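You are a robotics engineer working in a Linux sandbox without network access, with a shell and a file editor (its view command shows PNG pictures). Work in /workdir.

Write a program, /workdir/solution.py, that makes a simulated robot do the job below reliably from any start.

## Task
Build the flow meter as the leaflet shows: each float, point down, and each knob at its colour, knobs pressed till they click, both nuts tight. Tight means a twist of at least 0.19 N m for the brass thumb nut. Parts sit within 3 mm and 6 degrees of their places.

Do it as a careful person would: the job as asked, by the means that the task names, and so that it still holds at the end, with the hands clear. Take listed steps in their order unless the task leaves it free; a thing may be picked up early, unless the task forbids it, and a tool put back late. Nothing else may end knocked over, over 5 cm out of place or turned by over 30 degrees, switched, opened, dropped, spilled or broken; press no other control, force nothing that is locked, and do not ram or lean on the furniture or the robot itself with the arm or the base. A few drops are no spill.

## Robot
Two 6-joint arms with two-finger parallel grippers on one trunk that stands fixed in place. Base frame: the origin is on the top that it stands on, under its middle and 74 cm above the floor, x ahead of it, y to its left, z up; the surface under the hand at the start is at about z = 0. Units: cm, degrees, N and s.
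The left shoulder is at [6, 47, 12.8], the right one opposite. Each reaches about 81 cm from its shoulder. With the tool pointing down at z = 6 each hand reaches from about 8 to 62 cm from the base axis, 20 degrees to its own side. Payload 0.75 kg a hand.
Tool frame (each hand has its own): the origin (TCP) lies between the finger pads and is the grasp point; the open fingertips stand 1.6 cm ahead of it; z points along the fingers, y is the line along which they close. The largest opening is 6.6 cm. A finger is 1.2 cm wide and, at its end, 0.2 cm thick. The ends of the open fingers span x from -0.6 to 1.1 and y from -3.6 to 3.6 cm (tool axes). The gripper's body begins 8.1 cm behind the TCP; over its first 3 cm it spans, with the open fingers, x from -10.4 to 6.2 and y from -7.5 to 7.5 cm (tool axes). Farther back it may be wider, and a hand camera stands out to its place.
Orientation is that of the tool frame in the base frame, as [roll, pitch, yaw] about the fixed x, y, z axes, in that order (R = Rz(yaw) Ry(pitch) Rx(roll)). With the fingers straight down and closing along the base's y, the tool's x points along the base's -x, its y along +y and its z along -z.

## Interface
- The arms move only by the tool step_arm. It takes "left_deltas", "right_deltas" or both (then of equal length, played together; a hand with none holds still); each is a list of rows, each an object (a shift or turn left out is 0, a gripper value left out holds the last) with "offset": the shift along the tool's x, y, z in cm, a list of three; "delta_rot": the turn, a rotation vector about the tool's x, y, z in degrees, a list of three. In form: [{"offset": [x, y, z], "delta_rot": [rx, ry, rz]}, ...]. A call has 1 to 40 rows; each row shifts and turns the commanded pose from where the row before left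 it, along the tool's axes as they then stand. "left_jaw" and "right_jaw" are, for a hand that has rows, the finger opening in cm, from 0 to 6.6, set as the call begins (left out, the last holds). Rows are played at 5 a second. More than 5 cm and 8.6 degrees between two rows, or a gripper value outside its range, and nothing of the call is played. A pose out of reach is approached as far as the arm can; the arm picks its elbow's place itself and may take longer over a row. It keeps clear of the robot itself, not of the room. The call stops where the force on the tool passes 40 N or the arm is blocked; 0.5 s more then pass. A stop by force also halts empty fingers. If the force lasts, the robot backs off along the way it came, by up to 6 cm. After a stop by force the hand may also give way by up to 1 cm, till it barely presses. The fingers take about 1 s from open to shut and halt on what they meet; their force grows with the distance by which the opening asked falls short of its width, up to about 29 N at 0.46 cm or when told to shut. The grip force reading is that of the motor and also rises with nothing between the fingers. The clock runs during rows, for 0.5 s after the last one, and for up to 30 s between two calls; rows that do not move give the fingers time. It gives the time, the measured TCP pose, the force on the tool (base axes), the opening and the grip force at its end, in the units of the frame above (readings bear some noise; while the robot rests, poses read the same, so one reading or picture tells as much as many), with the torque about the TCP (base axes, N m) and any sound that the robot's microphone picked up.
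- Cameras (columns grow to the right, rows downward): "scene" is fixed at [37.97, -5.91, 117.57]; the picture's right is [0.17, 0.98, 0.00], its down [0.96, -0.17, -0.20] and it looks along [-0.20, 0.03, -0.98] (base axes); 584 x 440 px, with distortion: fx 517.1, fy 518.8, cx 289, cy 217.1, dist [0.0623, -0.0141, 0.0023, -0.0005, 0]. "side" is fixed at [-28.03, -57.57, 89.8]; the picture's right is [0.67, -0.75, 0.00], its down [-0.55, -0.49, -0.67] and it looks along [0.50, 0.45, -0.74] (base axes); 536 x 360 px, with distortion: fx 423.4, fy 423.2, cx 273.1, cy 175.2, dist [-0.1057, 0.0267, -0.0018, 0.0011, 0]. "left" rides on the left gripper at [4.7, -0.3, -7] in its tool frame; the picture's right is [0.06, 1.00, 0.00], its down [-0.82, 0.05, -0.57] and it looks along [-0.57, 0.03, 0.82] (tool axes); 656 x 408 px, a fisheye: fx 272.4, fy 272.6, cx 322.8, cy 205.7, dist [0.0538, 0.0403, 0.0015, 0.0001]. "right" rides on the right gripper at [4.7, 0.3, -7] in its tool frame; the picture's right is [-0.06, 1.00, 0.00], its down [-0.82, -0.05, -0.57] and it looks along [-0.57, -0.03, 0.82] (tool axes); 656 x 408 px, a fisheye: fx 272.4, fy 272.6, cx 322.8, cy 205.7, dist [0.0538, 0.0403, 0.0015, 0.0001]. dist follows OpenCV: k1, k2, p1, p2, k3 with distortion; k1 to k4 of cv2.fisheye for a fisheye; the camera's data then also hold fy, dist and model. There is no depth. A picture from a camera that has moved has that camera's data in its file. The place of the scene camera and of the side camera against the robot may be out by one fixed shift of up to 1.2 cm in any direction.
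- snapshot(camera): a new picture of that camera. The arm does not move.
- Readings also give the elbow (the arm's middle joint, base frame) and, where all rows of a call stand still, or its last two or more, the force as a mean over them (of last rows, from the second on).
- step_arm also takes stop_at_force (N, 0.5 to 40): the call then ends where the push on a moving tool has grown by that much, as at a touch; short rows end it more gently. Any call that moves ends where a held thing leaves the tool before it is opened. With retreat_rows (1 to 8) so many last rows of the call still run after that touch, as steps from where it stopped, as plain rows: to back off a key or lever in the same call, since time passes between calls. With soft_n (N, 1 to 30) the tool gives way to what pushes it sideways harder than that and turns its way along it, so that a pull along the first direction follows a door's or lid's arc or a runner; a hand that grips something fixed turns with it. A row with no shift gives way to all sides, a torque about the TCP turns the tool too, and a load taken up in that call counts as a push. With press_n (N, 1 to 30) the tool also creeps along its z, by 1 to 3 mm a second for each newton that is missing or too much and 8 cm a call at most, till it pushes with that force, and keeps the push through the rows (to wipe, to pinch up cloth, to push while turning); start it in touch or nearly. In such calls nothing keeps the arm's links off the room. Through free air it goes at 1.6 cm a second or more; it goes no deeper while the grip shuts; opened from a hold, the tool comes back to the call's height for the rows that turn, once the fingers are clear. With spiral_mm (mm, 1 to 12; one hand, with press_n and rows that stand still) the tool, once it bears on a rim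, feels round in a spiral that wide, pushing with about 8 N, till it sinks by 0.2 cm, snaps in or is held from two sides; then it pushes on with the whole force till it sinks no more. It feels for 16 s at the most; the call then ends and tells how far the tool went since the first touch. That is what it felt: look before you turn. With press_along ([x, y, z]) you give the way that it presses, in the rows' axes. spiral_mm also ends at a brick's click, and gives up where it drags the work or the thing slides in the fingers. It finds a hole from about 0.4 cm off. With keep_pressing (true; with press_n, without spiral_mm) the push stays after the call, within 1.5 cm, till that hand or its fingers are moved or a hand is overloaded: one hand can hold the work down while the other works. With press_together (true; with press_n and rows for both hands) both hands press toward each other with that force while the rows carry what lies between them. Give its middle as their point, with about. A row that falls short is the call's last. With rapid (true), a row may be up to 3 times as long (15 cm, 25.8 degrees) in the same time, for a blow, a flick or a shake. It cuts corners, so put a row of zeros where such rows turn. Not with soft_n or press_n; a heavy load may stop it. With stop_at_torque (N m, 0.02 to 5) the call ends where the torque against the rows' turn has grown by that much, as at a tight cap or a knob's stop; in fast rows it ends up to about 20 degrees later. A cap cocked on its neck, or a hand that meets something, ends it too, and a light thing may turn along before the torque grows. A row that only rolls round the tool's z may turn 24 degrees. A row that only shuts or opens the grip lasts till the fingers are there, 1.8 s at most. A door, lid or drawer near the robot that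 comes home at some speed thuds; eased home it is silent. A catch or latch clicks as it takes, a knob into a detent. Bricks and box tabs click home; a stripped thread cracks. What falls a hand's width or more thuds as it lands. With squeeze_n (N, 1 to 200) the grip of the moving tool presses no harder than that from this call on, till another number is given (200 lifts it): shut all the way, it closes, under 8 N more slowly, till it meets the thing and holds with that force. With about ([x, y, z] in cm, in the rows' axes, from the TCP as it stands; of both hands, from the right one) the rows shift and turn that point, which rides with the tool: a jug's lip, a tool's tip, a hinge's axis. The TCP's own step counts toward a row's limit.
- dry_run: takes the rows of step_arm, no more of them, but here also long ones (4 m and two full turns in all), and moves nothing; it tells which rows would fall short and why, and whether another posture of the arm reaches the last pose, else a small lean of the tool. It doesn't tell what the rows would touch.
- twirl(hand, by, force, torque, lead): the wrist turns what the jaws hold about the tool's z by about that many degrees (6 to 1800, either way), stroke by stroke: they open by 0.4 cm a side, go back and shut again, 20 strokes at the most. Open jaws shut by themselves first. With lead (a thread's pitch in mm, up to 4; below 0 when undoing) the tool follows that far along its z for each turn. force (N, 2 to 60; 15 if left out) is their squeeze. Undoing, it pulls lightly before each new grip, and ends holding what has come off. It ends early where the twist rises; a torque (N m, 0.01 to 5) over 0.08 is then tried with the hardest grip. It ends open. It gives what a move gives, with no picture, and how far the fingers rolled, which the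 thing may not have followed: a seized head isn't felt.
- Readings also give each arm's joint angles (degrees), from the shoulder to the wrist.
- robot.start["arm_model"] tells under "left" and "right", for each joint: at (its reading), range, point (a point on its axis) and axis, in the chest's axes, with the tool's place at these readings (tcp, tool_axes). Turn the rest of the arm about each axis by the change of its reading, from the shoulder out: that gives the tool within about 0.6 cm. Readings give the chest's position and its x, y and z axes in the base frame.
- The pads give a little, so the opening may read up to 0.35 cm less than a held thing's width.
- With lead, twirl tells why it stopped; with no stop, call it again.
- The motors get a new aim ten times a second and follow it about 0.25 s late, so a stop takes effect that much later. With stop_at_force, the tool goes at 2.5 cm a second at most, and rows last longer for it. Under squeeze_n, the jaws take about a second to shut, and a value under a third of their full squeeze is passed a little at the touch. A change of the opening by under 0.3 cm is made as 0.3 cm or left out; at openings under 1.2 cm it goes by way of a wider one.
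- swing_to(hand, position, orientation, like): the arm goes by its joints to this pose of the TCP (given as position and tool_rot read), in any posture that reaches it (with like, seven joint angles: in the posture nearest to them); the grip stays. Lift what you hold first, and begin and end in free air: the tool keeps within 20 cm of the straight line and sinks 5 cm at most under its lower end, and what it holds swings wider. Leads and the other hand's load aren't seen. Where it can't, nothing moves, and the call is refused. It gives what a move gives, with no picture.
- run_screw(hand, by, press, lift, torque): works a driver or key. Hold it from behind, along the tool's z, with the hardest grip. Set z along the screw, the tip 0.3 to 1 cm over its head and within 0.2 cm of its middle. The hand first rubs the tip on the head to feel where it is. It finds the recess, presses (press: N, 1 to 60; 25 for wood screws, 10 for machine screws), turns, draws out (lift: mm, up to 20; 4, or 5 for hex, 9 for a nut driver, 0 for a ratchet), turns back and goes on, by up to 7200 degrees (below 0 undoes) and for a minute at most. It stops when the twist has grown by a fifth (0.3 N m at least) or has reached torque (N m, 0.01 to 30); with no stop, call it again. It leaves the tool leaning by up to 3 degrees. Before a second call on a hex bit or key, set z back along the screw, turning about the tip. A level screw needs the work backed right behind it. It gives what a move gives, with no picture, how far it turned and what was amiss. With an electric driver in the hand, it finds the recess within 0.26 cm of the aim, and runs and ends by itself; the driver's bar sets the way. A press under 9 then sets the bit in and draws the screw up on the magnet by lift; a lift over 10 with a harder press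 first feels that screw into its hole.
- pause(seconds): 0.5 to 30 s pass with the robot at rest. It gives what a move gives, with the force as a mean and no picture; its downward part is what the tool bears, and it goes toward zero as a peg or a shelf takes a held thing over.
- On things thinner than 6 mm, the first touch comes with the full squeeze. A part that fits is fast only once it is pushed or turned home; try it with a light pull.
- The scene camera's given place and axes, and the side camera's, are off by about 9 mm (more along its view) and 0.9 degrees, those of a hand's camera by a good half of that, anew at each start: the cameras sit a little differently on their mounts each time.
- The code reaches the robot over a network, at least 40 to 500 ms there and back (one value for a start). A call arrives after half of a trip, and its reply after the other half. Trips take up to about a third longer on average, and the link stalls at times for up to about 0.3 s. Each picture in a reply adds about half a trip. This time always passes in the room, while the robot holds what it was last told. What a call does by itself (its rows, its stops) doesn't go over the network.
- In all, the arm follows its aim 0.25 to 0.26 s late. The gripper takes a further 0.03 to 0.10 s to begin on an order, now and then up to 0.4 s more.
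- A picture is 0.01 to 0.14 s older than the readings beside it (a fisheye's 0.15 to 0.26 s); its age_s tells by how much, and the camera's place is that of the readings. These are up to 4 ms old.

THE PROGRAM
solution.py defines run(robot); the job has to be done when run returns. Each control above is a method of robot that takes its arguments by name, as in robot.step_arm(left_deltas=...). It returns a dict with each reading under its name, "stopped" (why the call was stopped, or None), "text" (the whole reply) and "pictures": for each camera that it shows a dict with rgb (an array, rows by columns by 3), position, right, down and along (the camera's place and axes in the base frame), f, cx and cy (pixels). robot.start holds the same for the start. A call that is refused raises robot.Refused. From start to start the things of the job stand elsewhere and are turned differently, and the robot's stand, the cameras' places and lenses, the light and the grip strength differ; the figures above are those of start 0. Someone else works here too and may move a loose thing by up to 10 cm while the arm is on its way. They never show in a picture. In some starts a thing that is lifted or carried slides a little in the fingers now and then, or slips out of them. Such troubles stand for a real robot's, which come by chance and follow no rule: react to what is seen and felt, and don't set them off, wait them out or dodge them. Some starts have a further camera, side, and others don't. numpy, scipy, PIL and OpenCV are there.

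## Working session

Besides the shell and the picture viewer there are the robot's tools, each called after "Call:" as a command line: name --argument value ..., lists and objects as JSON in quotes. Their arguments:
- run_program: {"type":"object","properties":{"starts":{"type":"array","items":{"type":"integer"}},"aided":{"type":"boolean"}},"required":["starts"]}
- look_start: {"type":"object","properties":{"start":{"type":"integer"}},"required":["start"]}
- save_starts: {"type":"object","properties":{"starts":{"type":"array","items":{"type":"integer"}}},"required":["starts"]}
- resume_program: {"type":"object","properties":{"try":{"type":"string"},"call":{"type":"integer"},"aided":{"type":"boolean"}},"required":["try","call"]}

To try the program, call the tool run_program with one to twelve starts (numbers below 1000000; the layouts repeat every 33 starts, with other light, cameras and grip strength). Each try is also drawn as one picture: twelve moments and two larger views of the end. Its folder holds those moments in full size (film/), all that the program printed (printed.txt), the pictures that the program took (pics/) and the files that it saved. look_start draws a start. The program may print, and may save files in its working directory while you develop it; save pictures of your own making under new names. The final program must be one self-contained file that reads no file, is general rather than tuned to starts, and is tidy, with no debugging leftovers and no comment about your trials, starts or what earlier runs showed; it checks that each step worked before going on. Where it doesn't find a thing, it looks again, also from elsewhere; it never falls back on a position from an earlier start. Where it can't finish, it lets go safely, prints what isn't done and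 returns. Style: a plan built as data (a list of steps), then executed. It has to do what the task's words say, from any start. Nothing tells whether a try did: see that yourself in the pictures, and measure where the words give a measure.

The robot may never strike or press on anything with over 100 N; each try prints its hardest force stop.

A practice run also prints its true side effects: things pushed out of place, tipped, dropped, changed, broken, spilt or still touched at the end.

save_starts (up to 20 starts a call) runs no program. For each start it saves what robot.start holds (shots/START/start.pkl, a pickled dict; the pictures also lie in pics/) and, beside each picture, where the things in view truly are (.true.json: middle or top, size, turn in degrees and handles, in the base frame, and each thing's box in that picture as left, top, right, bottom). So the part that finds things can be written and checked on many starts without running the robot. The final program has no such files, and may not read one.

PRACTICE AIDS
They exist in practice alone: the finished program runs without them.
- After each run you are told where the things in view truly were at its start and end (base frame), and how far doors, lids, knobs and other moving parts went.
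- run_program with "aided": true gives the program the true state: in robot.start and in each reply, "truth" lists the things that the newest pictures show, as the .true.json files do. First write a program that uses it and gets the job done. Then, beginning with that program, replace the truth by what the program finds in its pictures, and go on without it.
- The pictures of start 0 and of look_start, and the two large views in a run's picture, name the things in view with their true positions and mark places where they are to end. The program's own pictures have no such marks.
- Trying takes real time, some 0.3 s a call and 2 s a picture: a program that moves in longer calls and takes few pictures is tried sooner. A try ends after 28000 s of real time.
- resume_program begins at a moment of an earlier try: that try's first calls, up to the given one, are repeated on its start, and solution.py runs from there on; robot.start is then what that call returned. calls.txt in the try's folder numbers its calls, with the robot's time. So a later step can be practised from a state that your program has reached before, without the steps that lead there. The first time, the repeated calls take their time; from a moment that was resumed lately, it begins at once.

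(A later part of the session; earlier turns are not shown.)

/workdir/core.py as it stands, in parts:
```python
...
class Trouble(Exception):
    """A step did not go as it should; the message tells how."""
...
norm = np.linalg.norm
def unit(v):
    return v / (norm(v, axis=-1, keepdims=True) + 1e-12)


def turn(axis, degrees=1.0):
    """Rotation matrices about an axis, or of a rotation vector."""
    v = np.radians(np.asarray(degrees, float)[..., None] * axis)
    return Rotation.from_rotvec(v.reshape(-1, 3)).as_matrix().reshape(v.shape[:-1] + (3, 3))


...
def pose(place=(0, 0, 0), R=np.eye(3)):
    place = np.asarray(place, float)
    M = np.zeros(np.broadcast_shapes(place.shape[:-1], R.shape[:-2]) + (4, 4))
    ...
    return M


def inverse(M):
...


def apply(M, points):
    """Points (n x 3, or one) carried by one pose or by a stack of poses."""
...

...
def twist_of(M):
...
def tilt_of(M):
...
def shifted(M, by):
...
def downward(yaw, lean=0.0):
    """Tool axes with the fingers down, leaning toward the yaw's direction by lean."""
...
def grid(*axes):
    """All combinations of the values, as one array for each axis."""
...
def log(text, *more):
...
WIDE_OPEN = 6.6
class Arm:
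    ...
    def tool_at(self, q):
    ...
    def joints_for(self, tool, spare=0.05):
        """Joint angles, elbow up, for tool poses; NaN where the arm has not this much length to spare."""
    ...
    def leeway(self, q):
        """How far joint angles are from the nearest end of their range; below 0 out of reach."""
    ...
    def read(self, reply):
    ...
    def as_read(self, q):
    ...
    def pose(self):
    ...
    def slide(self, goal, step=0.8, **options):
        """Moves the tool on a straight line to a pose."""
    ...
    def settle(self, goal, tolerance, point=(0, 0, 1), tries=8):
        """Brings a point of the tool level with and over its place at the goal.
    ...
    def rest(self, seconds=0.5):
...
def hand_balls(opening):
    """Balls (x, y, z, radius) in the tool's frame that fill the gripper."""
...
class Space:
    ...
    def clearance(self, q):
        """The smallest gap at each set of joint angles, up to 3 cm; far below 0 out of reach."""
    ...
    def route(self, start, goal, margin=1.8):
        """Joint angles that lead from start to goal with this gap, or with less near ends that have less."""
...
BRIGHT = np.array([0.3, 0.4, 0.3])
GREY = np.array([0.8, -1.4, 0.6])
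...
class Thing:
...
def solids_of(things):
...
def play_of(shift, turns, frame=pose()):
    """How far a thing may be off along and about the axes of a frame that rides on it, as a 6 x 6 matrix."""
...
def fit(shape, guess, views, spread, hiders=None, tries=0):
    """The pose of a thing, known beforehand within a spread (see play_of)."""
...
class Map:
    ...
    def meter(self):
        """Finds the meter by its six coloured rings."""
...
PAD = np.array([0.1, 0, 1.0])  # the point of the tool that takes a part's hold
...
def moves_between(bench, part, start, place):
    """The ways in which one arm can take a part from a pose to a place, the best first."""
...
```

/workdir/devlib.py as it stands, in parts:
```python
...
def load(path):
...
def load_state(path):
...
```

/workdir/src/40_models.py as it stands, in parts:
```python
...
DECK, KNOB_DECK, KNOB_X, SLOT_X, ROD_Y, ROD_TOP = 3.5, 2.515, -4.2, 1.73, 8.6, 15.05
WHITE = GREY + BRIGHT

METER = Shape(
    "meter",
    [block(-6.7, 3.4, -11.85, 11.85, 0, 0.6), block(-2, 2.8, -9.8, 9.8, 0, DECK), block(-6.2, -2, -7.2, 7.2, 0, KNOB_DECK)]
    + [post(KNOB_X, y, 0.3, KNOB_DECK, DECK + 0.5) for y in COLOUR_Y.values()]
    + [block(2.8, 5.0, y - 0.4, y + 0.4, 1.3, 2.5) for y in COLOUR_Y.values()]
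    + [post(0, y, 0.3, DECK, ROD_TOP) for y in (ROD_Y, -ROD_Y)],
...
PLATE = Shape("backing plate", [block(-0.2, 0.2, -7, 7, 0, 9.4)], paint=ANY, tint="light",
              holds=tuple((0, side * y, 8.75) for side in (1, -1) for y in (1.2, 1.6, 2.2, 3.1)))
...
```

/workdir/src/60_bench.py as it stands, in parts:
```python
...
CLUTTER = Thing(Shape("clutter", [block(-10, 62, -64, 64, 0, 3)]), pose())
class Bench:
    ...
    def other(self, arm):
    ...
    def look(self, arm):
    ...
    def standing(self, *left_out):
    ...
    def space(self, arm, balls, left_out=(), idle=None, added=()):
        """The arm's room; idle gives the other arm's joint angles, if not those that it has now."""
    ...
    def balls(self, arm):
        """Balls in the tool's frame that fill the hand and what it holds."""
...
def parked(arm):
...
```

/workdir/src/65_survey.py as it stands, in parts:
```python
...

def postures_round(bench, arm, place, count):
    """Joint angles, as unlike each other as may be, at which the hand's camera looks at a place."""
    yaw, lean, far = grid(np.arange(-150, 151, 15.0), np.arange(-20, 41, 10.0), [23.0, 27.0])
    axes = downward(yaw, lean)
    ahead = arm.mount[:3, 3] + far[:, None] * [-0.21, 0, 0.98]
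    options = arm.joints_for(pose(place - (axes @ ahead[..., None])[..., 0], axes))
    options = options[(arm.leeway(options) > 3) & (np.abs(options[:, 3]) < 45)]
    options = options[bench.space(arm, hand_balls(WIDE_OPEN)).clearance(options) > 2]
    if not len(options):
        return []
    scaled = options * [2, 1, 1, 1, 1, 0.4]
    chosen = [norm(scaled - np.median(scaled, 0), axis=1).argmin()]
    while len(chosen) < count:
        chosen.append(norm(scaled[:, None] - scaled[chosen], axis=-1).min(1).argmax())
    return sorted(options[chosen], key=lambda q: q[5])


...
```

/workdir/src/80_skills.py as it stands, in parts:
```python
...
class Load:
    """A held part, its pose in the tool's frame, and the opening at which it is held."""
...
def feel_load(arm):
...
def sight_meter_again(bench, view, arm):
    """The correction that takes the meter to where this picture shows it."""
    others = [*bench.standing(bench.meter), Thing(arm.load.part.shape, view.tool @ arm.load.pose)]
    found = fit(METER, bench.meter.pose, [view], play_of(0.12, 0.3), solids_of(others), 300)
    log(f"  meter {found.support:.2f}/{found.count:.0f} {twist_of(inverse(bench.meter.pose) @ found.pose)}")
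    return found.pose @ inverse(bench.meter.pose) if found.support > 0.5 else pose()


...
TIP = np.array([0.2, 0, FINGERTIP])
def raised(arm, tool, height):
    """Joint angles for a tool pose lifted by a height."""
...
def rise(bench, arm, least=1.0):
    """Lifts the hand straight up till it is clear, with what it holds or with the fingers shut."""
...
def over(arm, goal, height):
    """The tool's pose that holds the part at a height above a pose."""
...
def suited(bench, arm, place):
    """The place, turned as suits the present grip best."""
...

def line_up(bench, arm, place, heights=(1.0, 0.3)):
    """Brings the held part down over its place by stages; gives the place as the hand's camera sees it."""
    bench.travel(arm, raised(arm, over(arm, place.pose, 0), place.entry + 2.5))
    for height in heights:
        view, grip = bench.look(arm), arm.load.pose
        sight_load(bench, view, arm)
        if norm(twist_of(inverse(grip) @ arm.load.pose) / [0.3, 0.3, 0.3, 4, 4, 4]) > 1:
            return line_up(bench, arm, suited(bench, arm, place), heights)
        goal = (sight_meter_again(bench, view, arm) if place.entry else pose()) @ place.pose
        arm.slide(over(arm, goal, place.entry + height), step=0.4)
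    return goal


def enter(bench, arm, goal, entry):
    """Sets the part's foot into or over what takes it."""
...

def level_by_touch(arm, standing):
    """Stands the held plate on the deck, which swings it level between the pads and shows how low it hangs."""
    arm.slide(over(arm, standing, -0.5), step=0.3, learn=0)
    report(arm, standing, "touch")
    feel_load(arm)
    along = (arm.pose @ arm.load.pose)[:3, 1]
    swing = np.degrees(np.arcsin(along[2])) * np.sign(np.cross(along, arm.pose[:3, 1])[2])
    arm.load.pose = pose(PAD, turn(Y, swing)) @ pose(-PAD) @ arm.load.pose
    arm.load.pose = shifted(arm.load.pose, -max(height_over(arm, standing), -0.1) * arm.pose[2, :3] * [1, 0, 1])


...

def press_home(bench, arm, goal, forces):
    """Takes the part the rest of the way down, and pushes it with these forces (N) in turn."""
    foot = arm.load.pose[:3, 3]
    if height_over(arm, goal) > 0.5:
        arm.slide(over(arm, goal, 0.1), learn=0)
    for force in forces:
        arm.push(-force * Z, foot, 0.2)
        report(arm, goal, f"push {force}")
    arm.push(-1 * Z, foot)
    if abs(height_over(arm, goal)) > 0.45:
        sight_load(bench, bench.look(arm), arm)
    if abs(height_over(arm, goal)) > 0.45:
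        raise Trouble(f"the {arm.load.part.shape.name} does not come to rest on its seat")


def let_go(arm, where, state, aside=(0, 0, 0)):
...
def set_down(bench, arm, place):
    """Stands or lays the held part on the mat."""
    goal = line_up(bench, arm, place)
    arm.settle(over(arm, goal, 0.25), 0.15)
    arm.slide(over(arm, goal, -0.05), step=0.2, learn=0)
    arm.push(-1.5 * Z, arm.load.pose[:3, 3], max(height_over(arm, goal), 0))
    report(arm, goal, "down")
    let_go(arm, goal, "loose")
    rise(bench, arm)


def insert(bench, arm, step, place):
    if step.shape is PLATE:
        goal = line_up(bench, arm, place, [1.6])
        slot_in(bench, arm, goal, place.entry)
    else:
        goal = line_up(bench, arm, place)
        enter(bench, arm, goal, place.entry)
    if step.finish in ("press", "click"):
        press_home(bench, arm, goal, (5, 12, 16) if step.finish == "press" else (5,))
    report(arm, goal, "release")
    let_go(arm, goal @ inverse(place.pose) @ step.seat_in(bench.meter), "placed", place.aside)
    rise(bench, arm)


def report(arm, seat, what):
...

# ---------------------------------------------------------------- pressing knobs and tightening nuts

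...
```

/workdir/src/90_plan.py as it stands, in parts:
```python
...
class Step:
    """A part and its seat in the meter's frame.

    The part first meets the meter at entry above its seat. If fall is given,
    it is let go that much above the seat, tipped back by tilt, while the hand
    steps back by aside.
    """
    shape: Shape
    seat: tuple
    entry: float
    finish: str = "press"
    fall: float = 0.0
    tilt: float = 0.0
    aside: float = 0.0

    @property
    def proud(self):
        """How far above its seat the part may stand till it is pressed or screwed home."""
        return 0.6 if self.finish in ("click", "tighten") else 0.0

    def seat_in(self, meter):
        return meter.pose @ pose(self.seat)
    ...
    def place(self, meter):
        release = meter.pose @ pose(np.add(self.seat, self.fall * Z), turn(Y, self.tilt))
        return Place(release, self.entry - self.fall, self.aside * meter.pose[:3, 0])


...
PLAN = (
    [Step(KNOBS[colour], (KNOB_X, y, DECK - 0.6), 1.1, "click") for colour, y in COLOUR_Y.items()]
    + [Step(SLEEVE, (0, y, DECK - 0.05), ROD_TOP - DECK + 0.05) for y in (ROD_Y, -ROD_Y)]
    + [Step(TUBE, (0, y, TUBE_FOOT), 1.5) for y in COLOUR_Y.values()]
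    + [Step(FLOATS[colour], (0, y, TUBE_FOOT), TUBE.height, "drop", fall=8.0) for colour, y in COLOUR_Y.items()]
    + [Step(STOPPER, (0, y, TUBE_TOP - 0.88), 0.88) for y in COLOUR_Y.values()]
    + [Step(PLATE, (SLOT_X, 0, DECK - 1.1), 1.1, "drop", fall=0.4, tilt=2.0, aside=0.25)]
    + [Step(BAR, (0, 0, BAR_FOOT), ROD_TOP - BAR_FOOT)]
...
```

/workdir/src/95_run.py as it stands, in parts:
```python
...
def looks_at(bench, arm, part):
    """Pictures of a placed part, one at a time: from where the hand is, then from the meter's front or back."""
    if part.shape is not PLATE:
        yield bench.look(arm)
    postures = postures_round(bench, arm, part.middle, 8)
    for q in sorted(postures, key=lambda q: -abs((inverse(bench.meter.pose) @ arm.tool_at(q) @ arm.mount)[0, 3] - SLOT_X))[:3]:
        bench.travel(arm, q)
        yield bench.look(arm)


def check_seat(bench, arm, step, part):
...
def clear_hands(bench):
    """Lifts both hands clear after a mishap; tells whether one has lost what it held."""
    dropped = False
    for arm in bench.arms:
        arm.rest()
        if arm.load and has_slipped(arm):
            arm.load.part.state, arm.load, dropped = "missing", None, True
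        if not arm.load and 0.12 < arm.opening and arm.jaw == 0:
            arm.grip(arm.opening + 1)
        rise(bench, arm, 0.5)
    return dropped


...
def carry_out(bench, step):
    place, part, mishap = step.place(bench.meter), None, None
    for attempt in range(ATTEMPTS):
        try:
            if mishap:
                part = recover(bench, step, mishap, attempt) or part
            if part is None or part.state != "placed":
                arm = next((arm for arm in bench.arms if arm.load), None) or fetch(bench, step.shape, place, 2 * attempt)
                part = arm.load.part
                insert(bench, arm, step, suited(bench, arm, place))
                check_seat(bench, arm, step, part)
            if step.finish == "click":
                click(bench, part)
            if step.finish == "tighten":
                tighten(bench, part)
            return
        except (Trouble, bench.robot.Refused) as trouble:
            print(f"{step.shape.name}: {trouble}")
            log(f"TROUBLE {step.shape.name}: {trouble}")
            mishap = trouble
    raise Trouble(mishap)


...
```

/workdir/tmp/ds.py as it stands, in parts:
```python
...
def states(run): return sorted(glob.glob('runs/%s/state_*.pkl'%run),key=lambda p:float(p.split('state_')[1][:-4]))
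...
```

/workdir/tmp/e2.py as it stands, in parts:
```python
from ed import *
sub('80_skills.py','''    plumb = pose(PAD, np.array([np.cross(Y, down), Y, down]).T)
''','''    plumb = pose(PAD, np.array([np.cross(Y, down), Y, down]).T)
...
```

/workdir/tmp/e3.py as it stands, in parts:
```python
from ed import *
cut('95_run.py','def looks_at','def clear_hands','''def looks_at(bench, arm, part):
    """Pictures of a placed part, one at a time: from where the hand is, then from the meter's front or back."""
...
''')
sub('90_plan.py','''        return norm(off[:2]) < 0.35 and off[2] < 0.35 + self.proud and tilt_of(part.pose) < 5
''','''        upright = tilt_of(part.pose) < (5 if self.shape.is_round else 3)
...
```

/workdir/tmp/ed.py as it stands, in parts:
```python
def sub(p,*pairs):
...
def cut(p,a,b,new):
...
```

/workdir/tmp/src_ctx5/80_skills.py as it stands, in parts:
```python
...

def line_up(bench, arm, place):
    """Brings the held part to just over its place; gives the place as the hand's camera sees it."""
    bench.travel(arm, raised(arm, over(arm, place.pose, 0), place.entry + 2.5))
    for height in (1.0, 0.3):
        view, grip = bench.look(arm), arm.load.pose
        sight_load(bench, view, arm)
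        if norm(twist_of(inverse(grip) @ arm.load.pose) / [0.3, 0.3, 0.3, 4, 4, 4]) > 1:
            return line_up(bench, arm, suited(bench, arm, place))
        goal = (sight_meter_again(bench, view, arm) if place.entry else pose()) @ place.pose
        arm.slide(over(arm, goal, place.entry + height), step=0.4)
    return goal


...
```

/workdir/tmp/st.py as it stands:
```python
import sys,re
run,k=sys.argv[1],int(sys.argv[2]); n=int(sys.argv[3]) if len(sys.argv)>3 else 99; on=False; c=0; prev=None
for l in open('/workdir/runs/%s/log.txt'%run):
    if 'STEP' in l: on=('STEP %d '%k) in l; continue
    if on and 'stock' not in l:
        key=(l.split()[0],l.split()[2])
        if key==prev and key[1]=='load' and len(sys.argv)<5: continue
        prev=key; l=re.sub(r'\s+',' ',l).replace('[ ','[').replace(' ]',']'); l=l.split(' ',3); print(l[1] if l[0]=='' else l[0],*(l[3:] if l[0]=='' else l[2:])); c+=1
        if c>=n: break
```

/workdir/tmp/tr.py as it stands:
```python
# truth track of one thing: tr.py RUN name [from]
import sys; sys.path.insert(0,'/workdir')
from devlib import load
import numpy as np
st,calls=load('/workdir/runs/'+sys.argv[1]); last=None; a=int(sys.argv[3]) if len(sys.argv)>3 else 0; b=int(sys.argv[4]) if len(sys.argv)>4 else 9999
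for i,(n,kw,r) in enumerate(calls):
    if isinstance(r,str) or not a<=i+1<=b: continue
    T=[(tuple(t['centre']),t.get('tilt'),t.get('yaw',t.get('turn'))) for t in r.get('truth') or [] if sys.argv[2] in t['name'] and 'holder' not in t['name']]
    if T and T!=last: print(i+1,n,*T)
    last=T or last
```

View /workdir/tmp/o.png

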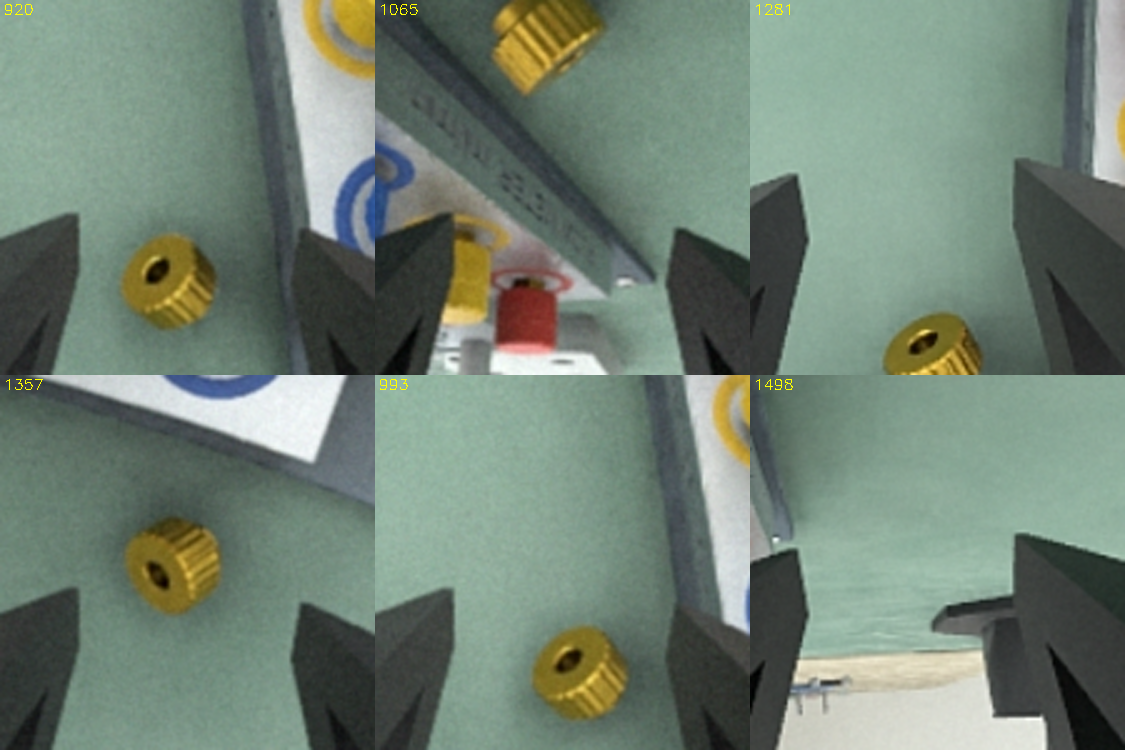

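```bash
cd /workdir
cat > tmp/e4.py <<'E'
from ed import *
cut('80_skills.py','def level_by_touch','def press_home','')
sub('80_skills.py','''    if step.shape is PLATE:
        goal = line_up(bench, arm, place, [1.6])
        slot_in(bench, arm, goal, place.entry)
    else:
        goal = line_up(bench, arm, place)
        enter(bench, arm, goal, place.entry)
''','''    goal = line_up(bench, arm, place)
    enter(bench, arm, goal, place.entry)
''',
'''# ---------------------------------------------------------------- pressing knobs''','''# ---------------------------------------------------------------- the backing plate

def post_witness(bench, arm, place):
    """Sends the free hand to where its camera has the plate's back in view; gives that arm."""
    witness, plate = bench.other(arm), Thing(PLATE, place.pose)
    options = postures_facing(witness, plate.middle, np.arange(0, 61, 10.0), [18.0, 21.0, 24.0, 27.0])
    gaps = [bench.space(witness, hand_balls(WIDE_OPEN), idle=q, added=[plate, CLUTTER]).clearance(options)
            for q in (arm.joints, raised(arm, over(arm, place.pose, 0), 2))]
    options = options[np.min(gaps, 0) > 2.5]
    if not len(options):
        raise Trouble("the free hand can't get a view of the slot")
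    rays = (inverse(bench.meter.pose) @ witness.tool_at(options) @ witness.mount)[:, :3, 3] - (SLOT_X, 0, 8)
    merits = np.minimum(np.maximum(unit(rays)[:, 0], -0.5 * unit(rays)[:, 0]), 0.65) - norm(rays, axis=1) / 100
    best = options[np.argmax(merits - np.abs(options[:, 3]) / 500)]
    log(f"  witness {len(options)} {best} ray {rays[np.argmax(merits - np.abs(options[:, 3]) / 500)]}")
    bench.travel(witness, best, WIDE_OPEN)
    return witness


def sight_plate(bench, arm, skew):
    """Corrects the held plate's pose by the other hand's camera, to which the meter seems moved by skew."""
    view = bench.look(bench.other(arm))
    feel_load(arm)
    guess = skew @ arm.pose @ arm.load.pose
    spread = play_of((0.15, 0.15, 0.4), (2.5, 0.4, 0.4), pose(apply(inverse(arm.load.pose), PAD)))
    found = fit(PLATE, guess, [view], spread, solids_of(bench.standing()), 2000)
    log(f"  plate {found.support:.2f}/{found.count:.0f} {twist_of(inverse(bench.meter.pose) @ found.pose) - twist_of(inverse(bench.meter.pose) @ guess)}", arm.load.part, inverse(skew) @ found.pose)
    if found.support > 0.5:
        arm.load.pose = inverse(skew @ arm.pose) @ found.pose


def plate_corners(bench, arm):
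    """The held plate's lower corners in the meter's frame, the right one first."""
    corners = apply(inverse(bench.meter.pose) @ arm.pose @ arm.load.pose, [(0, -7, 0), (0, 7, 0)])
    return corners[np.argsort(corners[:, 1])]


def slot_in(bench, arm, step, place):
    """Sets the slanted plate's low corner into the slot and draws it to the slot's end, so that the rest falls in."""
    back, left = bench.meter.pose[:3, :2].T
    witness = post_witness(bench, arm, place)
    skew = sight_meter_again(bench, bench.look(witness), arm)
    bench.travel(arm, raised(arm, over(arm, place.pose, 0), place.entry + 2.5))
    for miss in (0, 0, 0.15, -0.15, 0.3, -0.3):
        start = shifted(place.pose, miss * back - 0.35 * left)
        sight_plate(bench, arm, skew)
        arm.slide(over(arm, start, place.entry + 0.5), step=0.4)
        sight_plate(bench, arm, skew)
        arm.settle(over(arm, start, place.entry + 0.25), 0.06, arm.load.pose[:3, 3])
        log(f"  settled {plate_corners(bench, arm).ravel()}")
        for where in (start, shifted(place.pose, 0.25 * left), shifted(place.pose, 0.5 * left)):
            arm.slide(over(arm, where, -0.1), step=0.3, learn=0)
            sight_plate(bench, arm, skew)
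            high, low = plate_corners(bench, arm)
            log(f"  slot {high} {low}")
            if low[2] > DECK - 0.35:
                break
            if high[1] > -7.05:
                let_go(arm, step.seat_in(bench.meter), "placed", place.aside)
                return stand_upright(bench, arm)
        arm.slide(shifted(arm.pose, 1.5 * Z), learn=0)
    raise Trouble("the backing plate does not go into its slot")


def stand_upright(bench, arm):
    """Pushes the plate's top forward with the shut fingertips, since it may have come to lean back in its slot."""
    tips, back = apply(inverse(bench.meter.pose) @ arm.pose, TIP), bench.meter.pose[:3, 0]
    level = shifted(arm.pose, (SLOT_X - tips[0]) * back + (PLATE_TOP - 0.55 - tips[2]) * Z)
    arm.slide(shifted(arm.pose, 1.4 * Z), learn=0)
    arm.slide(shifted(level, 1.7 * back + 1.3 * Z), jaw=0)
    arm.settle(shifted(level, 1.7 * back), 0.2, TIP)
    arm.slide(shifted(level, 0.6 * back), step=0.2, learn=0)
    report(arm, bench.meter.pose, "upright")
    arm.slide(shifted(level, 1.3 * back + 1.3 * Z), learn=0)
    rise(bench, arm)


# ---------------------------------------------------------------- pressing knobs''',
'''def line_up(bench, arm, place, heights=(1.0, 0.3)):''','def line_up(bench, arm, place):','    for height in heights:\n','    for height in (1.0, 0.3):\n',
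'suited(bench, arm, place), heights)','suited(bench, arm, place))',
'Thing(arm.load.part.shape, view.tool @ arm.load.pose)]','Thing(arm.load.part.shape, arm.pose @ arm.load.pose)]',
'found = fit(METER, bench.meter.pose, [view], play_of(0.12, 0.3), solids_of(others), 300)','found = fit(METER, bench.meter.pose, [view], play_of(0.12 if view.arm is arm else 0.25, 0.3), solids_of(others), 300)')
sub('60_bench.py','''        arm.rest()
''','''        arm.rest()
        self.other(arm).read(arm.reply)
''')
sub('65_survey.py','''def postures_round(bench, arm, place, count):
    """Joint angles, as unlike each other as may be, at which the hand's camera looks at a place."""
    yaw, lean, far = grid(np.arange(-150, 151, 15.0), np.arange(-20, 41, 10.0), [23.0, 27.0])
    axes = downward(yaw, lean)
    ahead = arm.mount[:3, 3] + far[:, None] * [-0.21, 0, 0.98]
    options = arm.joints_for(pose(place - (axes @ ahead[..., None])[..., 0], axes))
    options = options[(arm.leeway(options) > 3) & (np.abs(options[:, 3]) < 45)]
''','''def postures_facing(arm, place, leans, distances):
    """Joint angles at which the hand's camera looks past the fingers at a place."""
    yaw, lean, far = grid(np.arange(-180, 180, 15.0), leans, distances)
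    axes = downward(yaw, lean)
    ahead = arm.mount[:3, 3] + far[:, None] * [-0.21, 0, 0.98]
    options = arm.joints_for(pose(place - (axes @ ahead[..., None])[..., 0], axes))
    return options[arm.leeway(options) > 3]


def postures_round(bench, arm, place, count):
    """Free postures, as unlike each other as may be, for looking down at a place."""
    options = postures_facing(arm, place, np.arange(-20, 41, 10.0), [23.0, 27.0])
    options = options[np.abs(options[:, 3]) < 45]
''')
sub('40_models.py','WHITE = GREY + BRIGHT','PLATE_TOP = 11.8\nWHITE = GREY + BRIGHT')
sub('90_plan.py','''    it is let go that much above the seat, tipped back by tilt, while the hand
    steps back by aside.''','''    it is let go that much above the seat, turned by slant, while the hand
    steps back by aside.''','    tilt: float = 0.0\n','    slant: tuple = (0, 0, 0)\n','turn(Y, self.tilt))','turn(np.array(self.slant)))',
'Step(PLATE, (SLOT_X, 0, DECK - 1.1), 1.1, "drop", fall=0.4, tilt=2.0, aside=0.25)','Step(PLATE, (SLOT_X, 0, PLATE_TOP - PLATE.height), 1.6, "drop", fall=0.8, slant=(-4, 1.5, 0), aside=0.25)')
sub('95_run.py','''                insert(bench, arm, step, suited(bench, arm, place))
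                check_seat(bench, arm, step, part)
''','''                (slot_in if step.shape is PLATE else insert)(bench, arm, step, suited(bench, arm, place))
                check_seat(bench, arm, step, part)
''',
'''    if part.shape is not PLATE:
        yield bench.look(arm)
''','''    yield bench.look(bench.other(arm) if part.shape is PLATE else arm)
''')
E
cd tmp && python3 e4.py && cd .. && python3 build.py && cat > tmp/pw.py <<'E'
from ds import *
class Done(Exception): pass
for run in sys.argv[1:]:
    S=[load_state(f) for f in states(run)]; S=[s for s in S if s[1]==14]
    if not S: continue
    bench=S[0][0]; step=PLAN[14]; place=step.place(bench.meter); part=[t for t in bench.things if t.shape is PLATE][0]
    mv=moves_between(bench,part,part.pose,place)[0]; arm=mv.arm
    tool=mv.place.pose@inverse(mv.grip); sp=bench.space(arm,hand_balls(1.3),[part],parked(bench.other(arm)))
    gap=sp.clearance(arm.joints_for(np.array([shifted(tool,(.25,0,0)),shifted(tool,(.25,.3,0))])))
    gap2=bench.space(arm,hand_balls(.3),[part],parked(bench.other(arm))).clearance(arm.joints_for(np.array([shifted(tool,(0,-.35,0)),shifted(tool,(0,.3,0))])))
    print(run,bench.meter.pose[:2,3].round(),arm.side,'cost %.1f lean %.0f %.0f'%(mv.cost,180-tilt_of(mv.start@inverse(mv.grip)),180-tilt_of(tool)),'hold y %.1f'%(apply(tool,PAD)-place.pose[:3,3])[1],gap,gap2,end='')
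    arm.reading=arm.as_read(arm.joints_for(shifted(mv.start@inverse(mv.grip),5*Z))); arm.load=Load(part,mv.grip,.3); part.state='held'
    w=bench.other(arm); w.reading=w.as_read(parked(w))
    def travel(a,q,jaw=None):
        bench.space(a,bench.balls(a),added=[CLUTTER]).route(a.joints,q); a.reading=a.as_read(q)
    bench.travel=travel
    try:
        post_witness(bench,arm,mv.place); travel(arm,raised(arm,tool,3.3))
    except Trouble as t: print(t)
E
python3 tmp/pw.py $(ls runs | grep ^024) 022_start3 021_start8 2>&1 | cut -c5-200
```

```text
start1 [32. 10.] right cost 6.3 lean 30 26 hold y -1.0 [0.14 0.12] [-0.04  0.34]  witness 78 [-25.8   29.29  75.54 -46.48  94.61 113.58] ray [11.45 11.54  8.33]
start10 [26. 15.] left cost 6.3 lean 28 24 hold y -1.0 [0.13 0.1 ] [-0.    0.31]the free hand can't get a view of the slot
start13 [27.  5.] right cost 2.2 lean 5 2 hold y -2.5 [0.38 0.5 ] [0.26 0.63]  witness 57 [-34.91  38.12  46.29 -38.05 110.23 106.17] ray [16.6   9.74 14.66]
start19 [31. 10.] right cost 5.6 lean 27 24 hold y -1.0 [0.15 0.1 ] [0.13 0.33]  witness 80 [-27.83  39.33  44.35 -36.79 115.05 111.76] ray [16.58  9.78 14.66]
start2 [32. 10.] right cost 6.1 lean 30 26 hold y -1.0 [0.15 0.12] [-0.02  0.33]  witness 80 [-28.59  42.29  38.71 -37.47 116.58 109.46] ray [16.54  9.85 14.66]
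start20 [22.  5.] right cost 2.1 lean 2 2 hold y -2.5 [0.57 0.39] [0.42 0.52]  witness 57 [-32.44  22.29  95.94 -57.57  85.65 120.56] ray [12.33 12.4   5.43]
start23 [ 32. -10.] right cost 2.2 lean 2 2 hold y 2.2 [0.46 0.24] [0.38 0.33]  witness 22 [-86.32  30.35  71.54  51.41  68.2  -87.22] ray [-17.86   5.07   9.74]
start24 [31. 10.] right cost 6.4 lean 28 24 hold y -1.0 [0.1  0.08] [0.04 0.29]  witness 83 [-26.28  42.39  50.3  -43.86 113.11 115.42] ray [16.24  9.62  9.74]
start29 [32. 15.] right cost 20.3 lean 42 39 hold y -0.5 [-0.02  0.01] [-0.14  0.03]  witness 114 [-22.92  36.95  61.44 -41.02 111.1  122.3 ] ray [13.84  8.45  8.33]
start4 [32. -0.] right cost 2.2 lean 2 2 hold y -2.5 [0.48 0.48] [0.34 0.59]  witness 63 [-31.2   45.16  56.34 -57.66  95.95 106.81] ray [12.25 12.48  5.43]
start5 [32.  6.] right cost 2.9 lean 18 14 hold y -1.6 [0.41 0.28] [0.25 0.48]  witness 65 [-30.67  50.82  34.33 -47.71 115.26 106.09] ray [16.39  9.35  9.74]
start6 [32. -5.] right cost 2.1 lean 2 2 hold y 2.2 [0.47 0.26] [0.38 0.34]  witness 27 [ -86.33   24.05   93.79   69.17   61.44 -107.4 ] ray [-16.46   4.78   5.43]
start3 [32. -0.] right cost 2.1 lean 2 2 hold y -2.5 [0.54 0.48] [0.39 0.6 ]  witness 48 [-29.31  42.89  57.33 -57.05  97.89 107.15] ray [14.26 14.51  6.36]
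start8 [22.  0.] right cost 2.1 lean 2 2 hold y 2.2 [0.49 0.28] [0.38 0.36]  witness 25 [-34.2   26.52  87.06 -58.22  86.79 115.93] ray [14.38 14.4   6.36]
```

```bash
cd /workdir && ls && wc -l src/*.py
```

```text
__pycache__
build.py
core.py
devlib.py
lib0.py
lib1.py
pics
runs
shots
solution.py
src
start0
tmp
  112 src/10_geometry.py
  195 src/20_arm.py
   91 src/25_view.py
  152 src/30_space.py
  162 src/35_shapes.py
   62 src/40_models.py
  130 src/45_fit.py
  145 src/50_search.py
   67 src/52_finder.py
   73 src/55_calibration.py
   74 src/60_bench.py
  135 src/65_survey.py
  134 src/70_grips.py
  384 src/80_skills.py
   52 src/90_plan.py
  144 src/95_run.py
 2112 total
```

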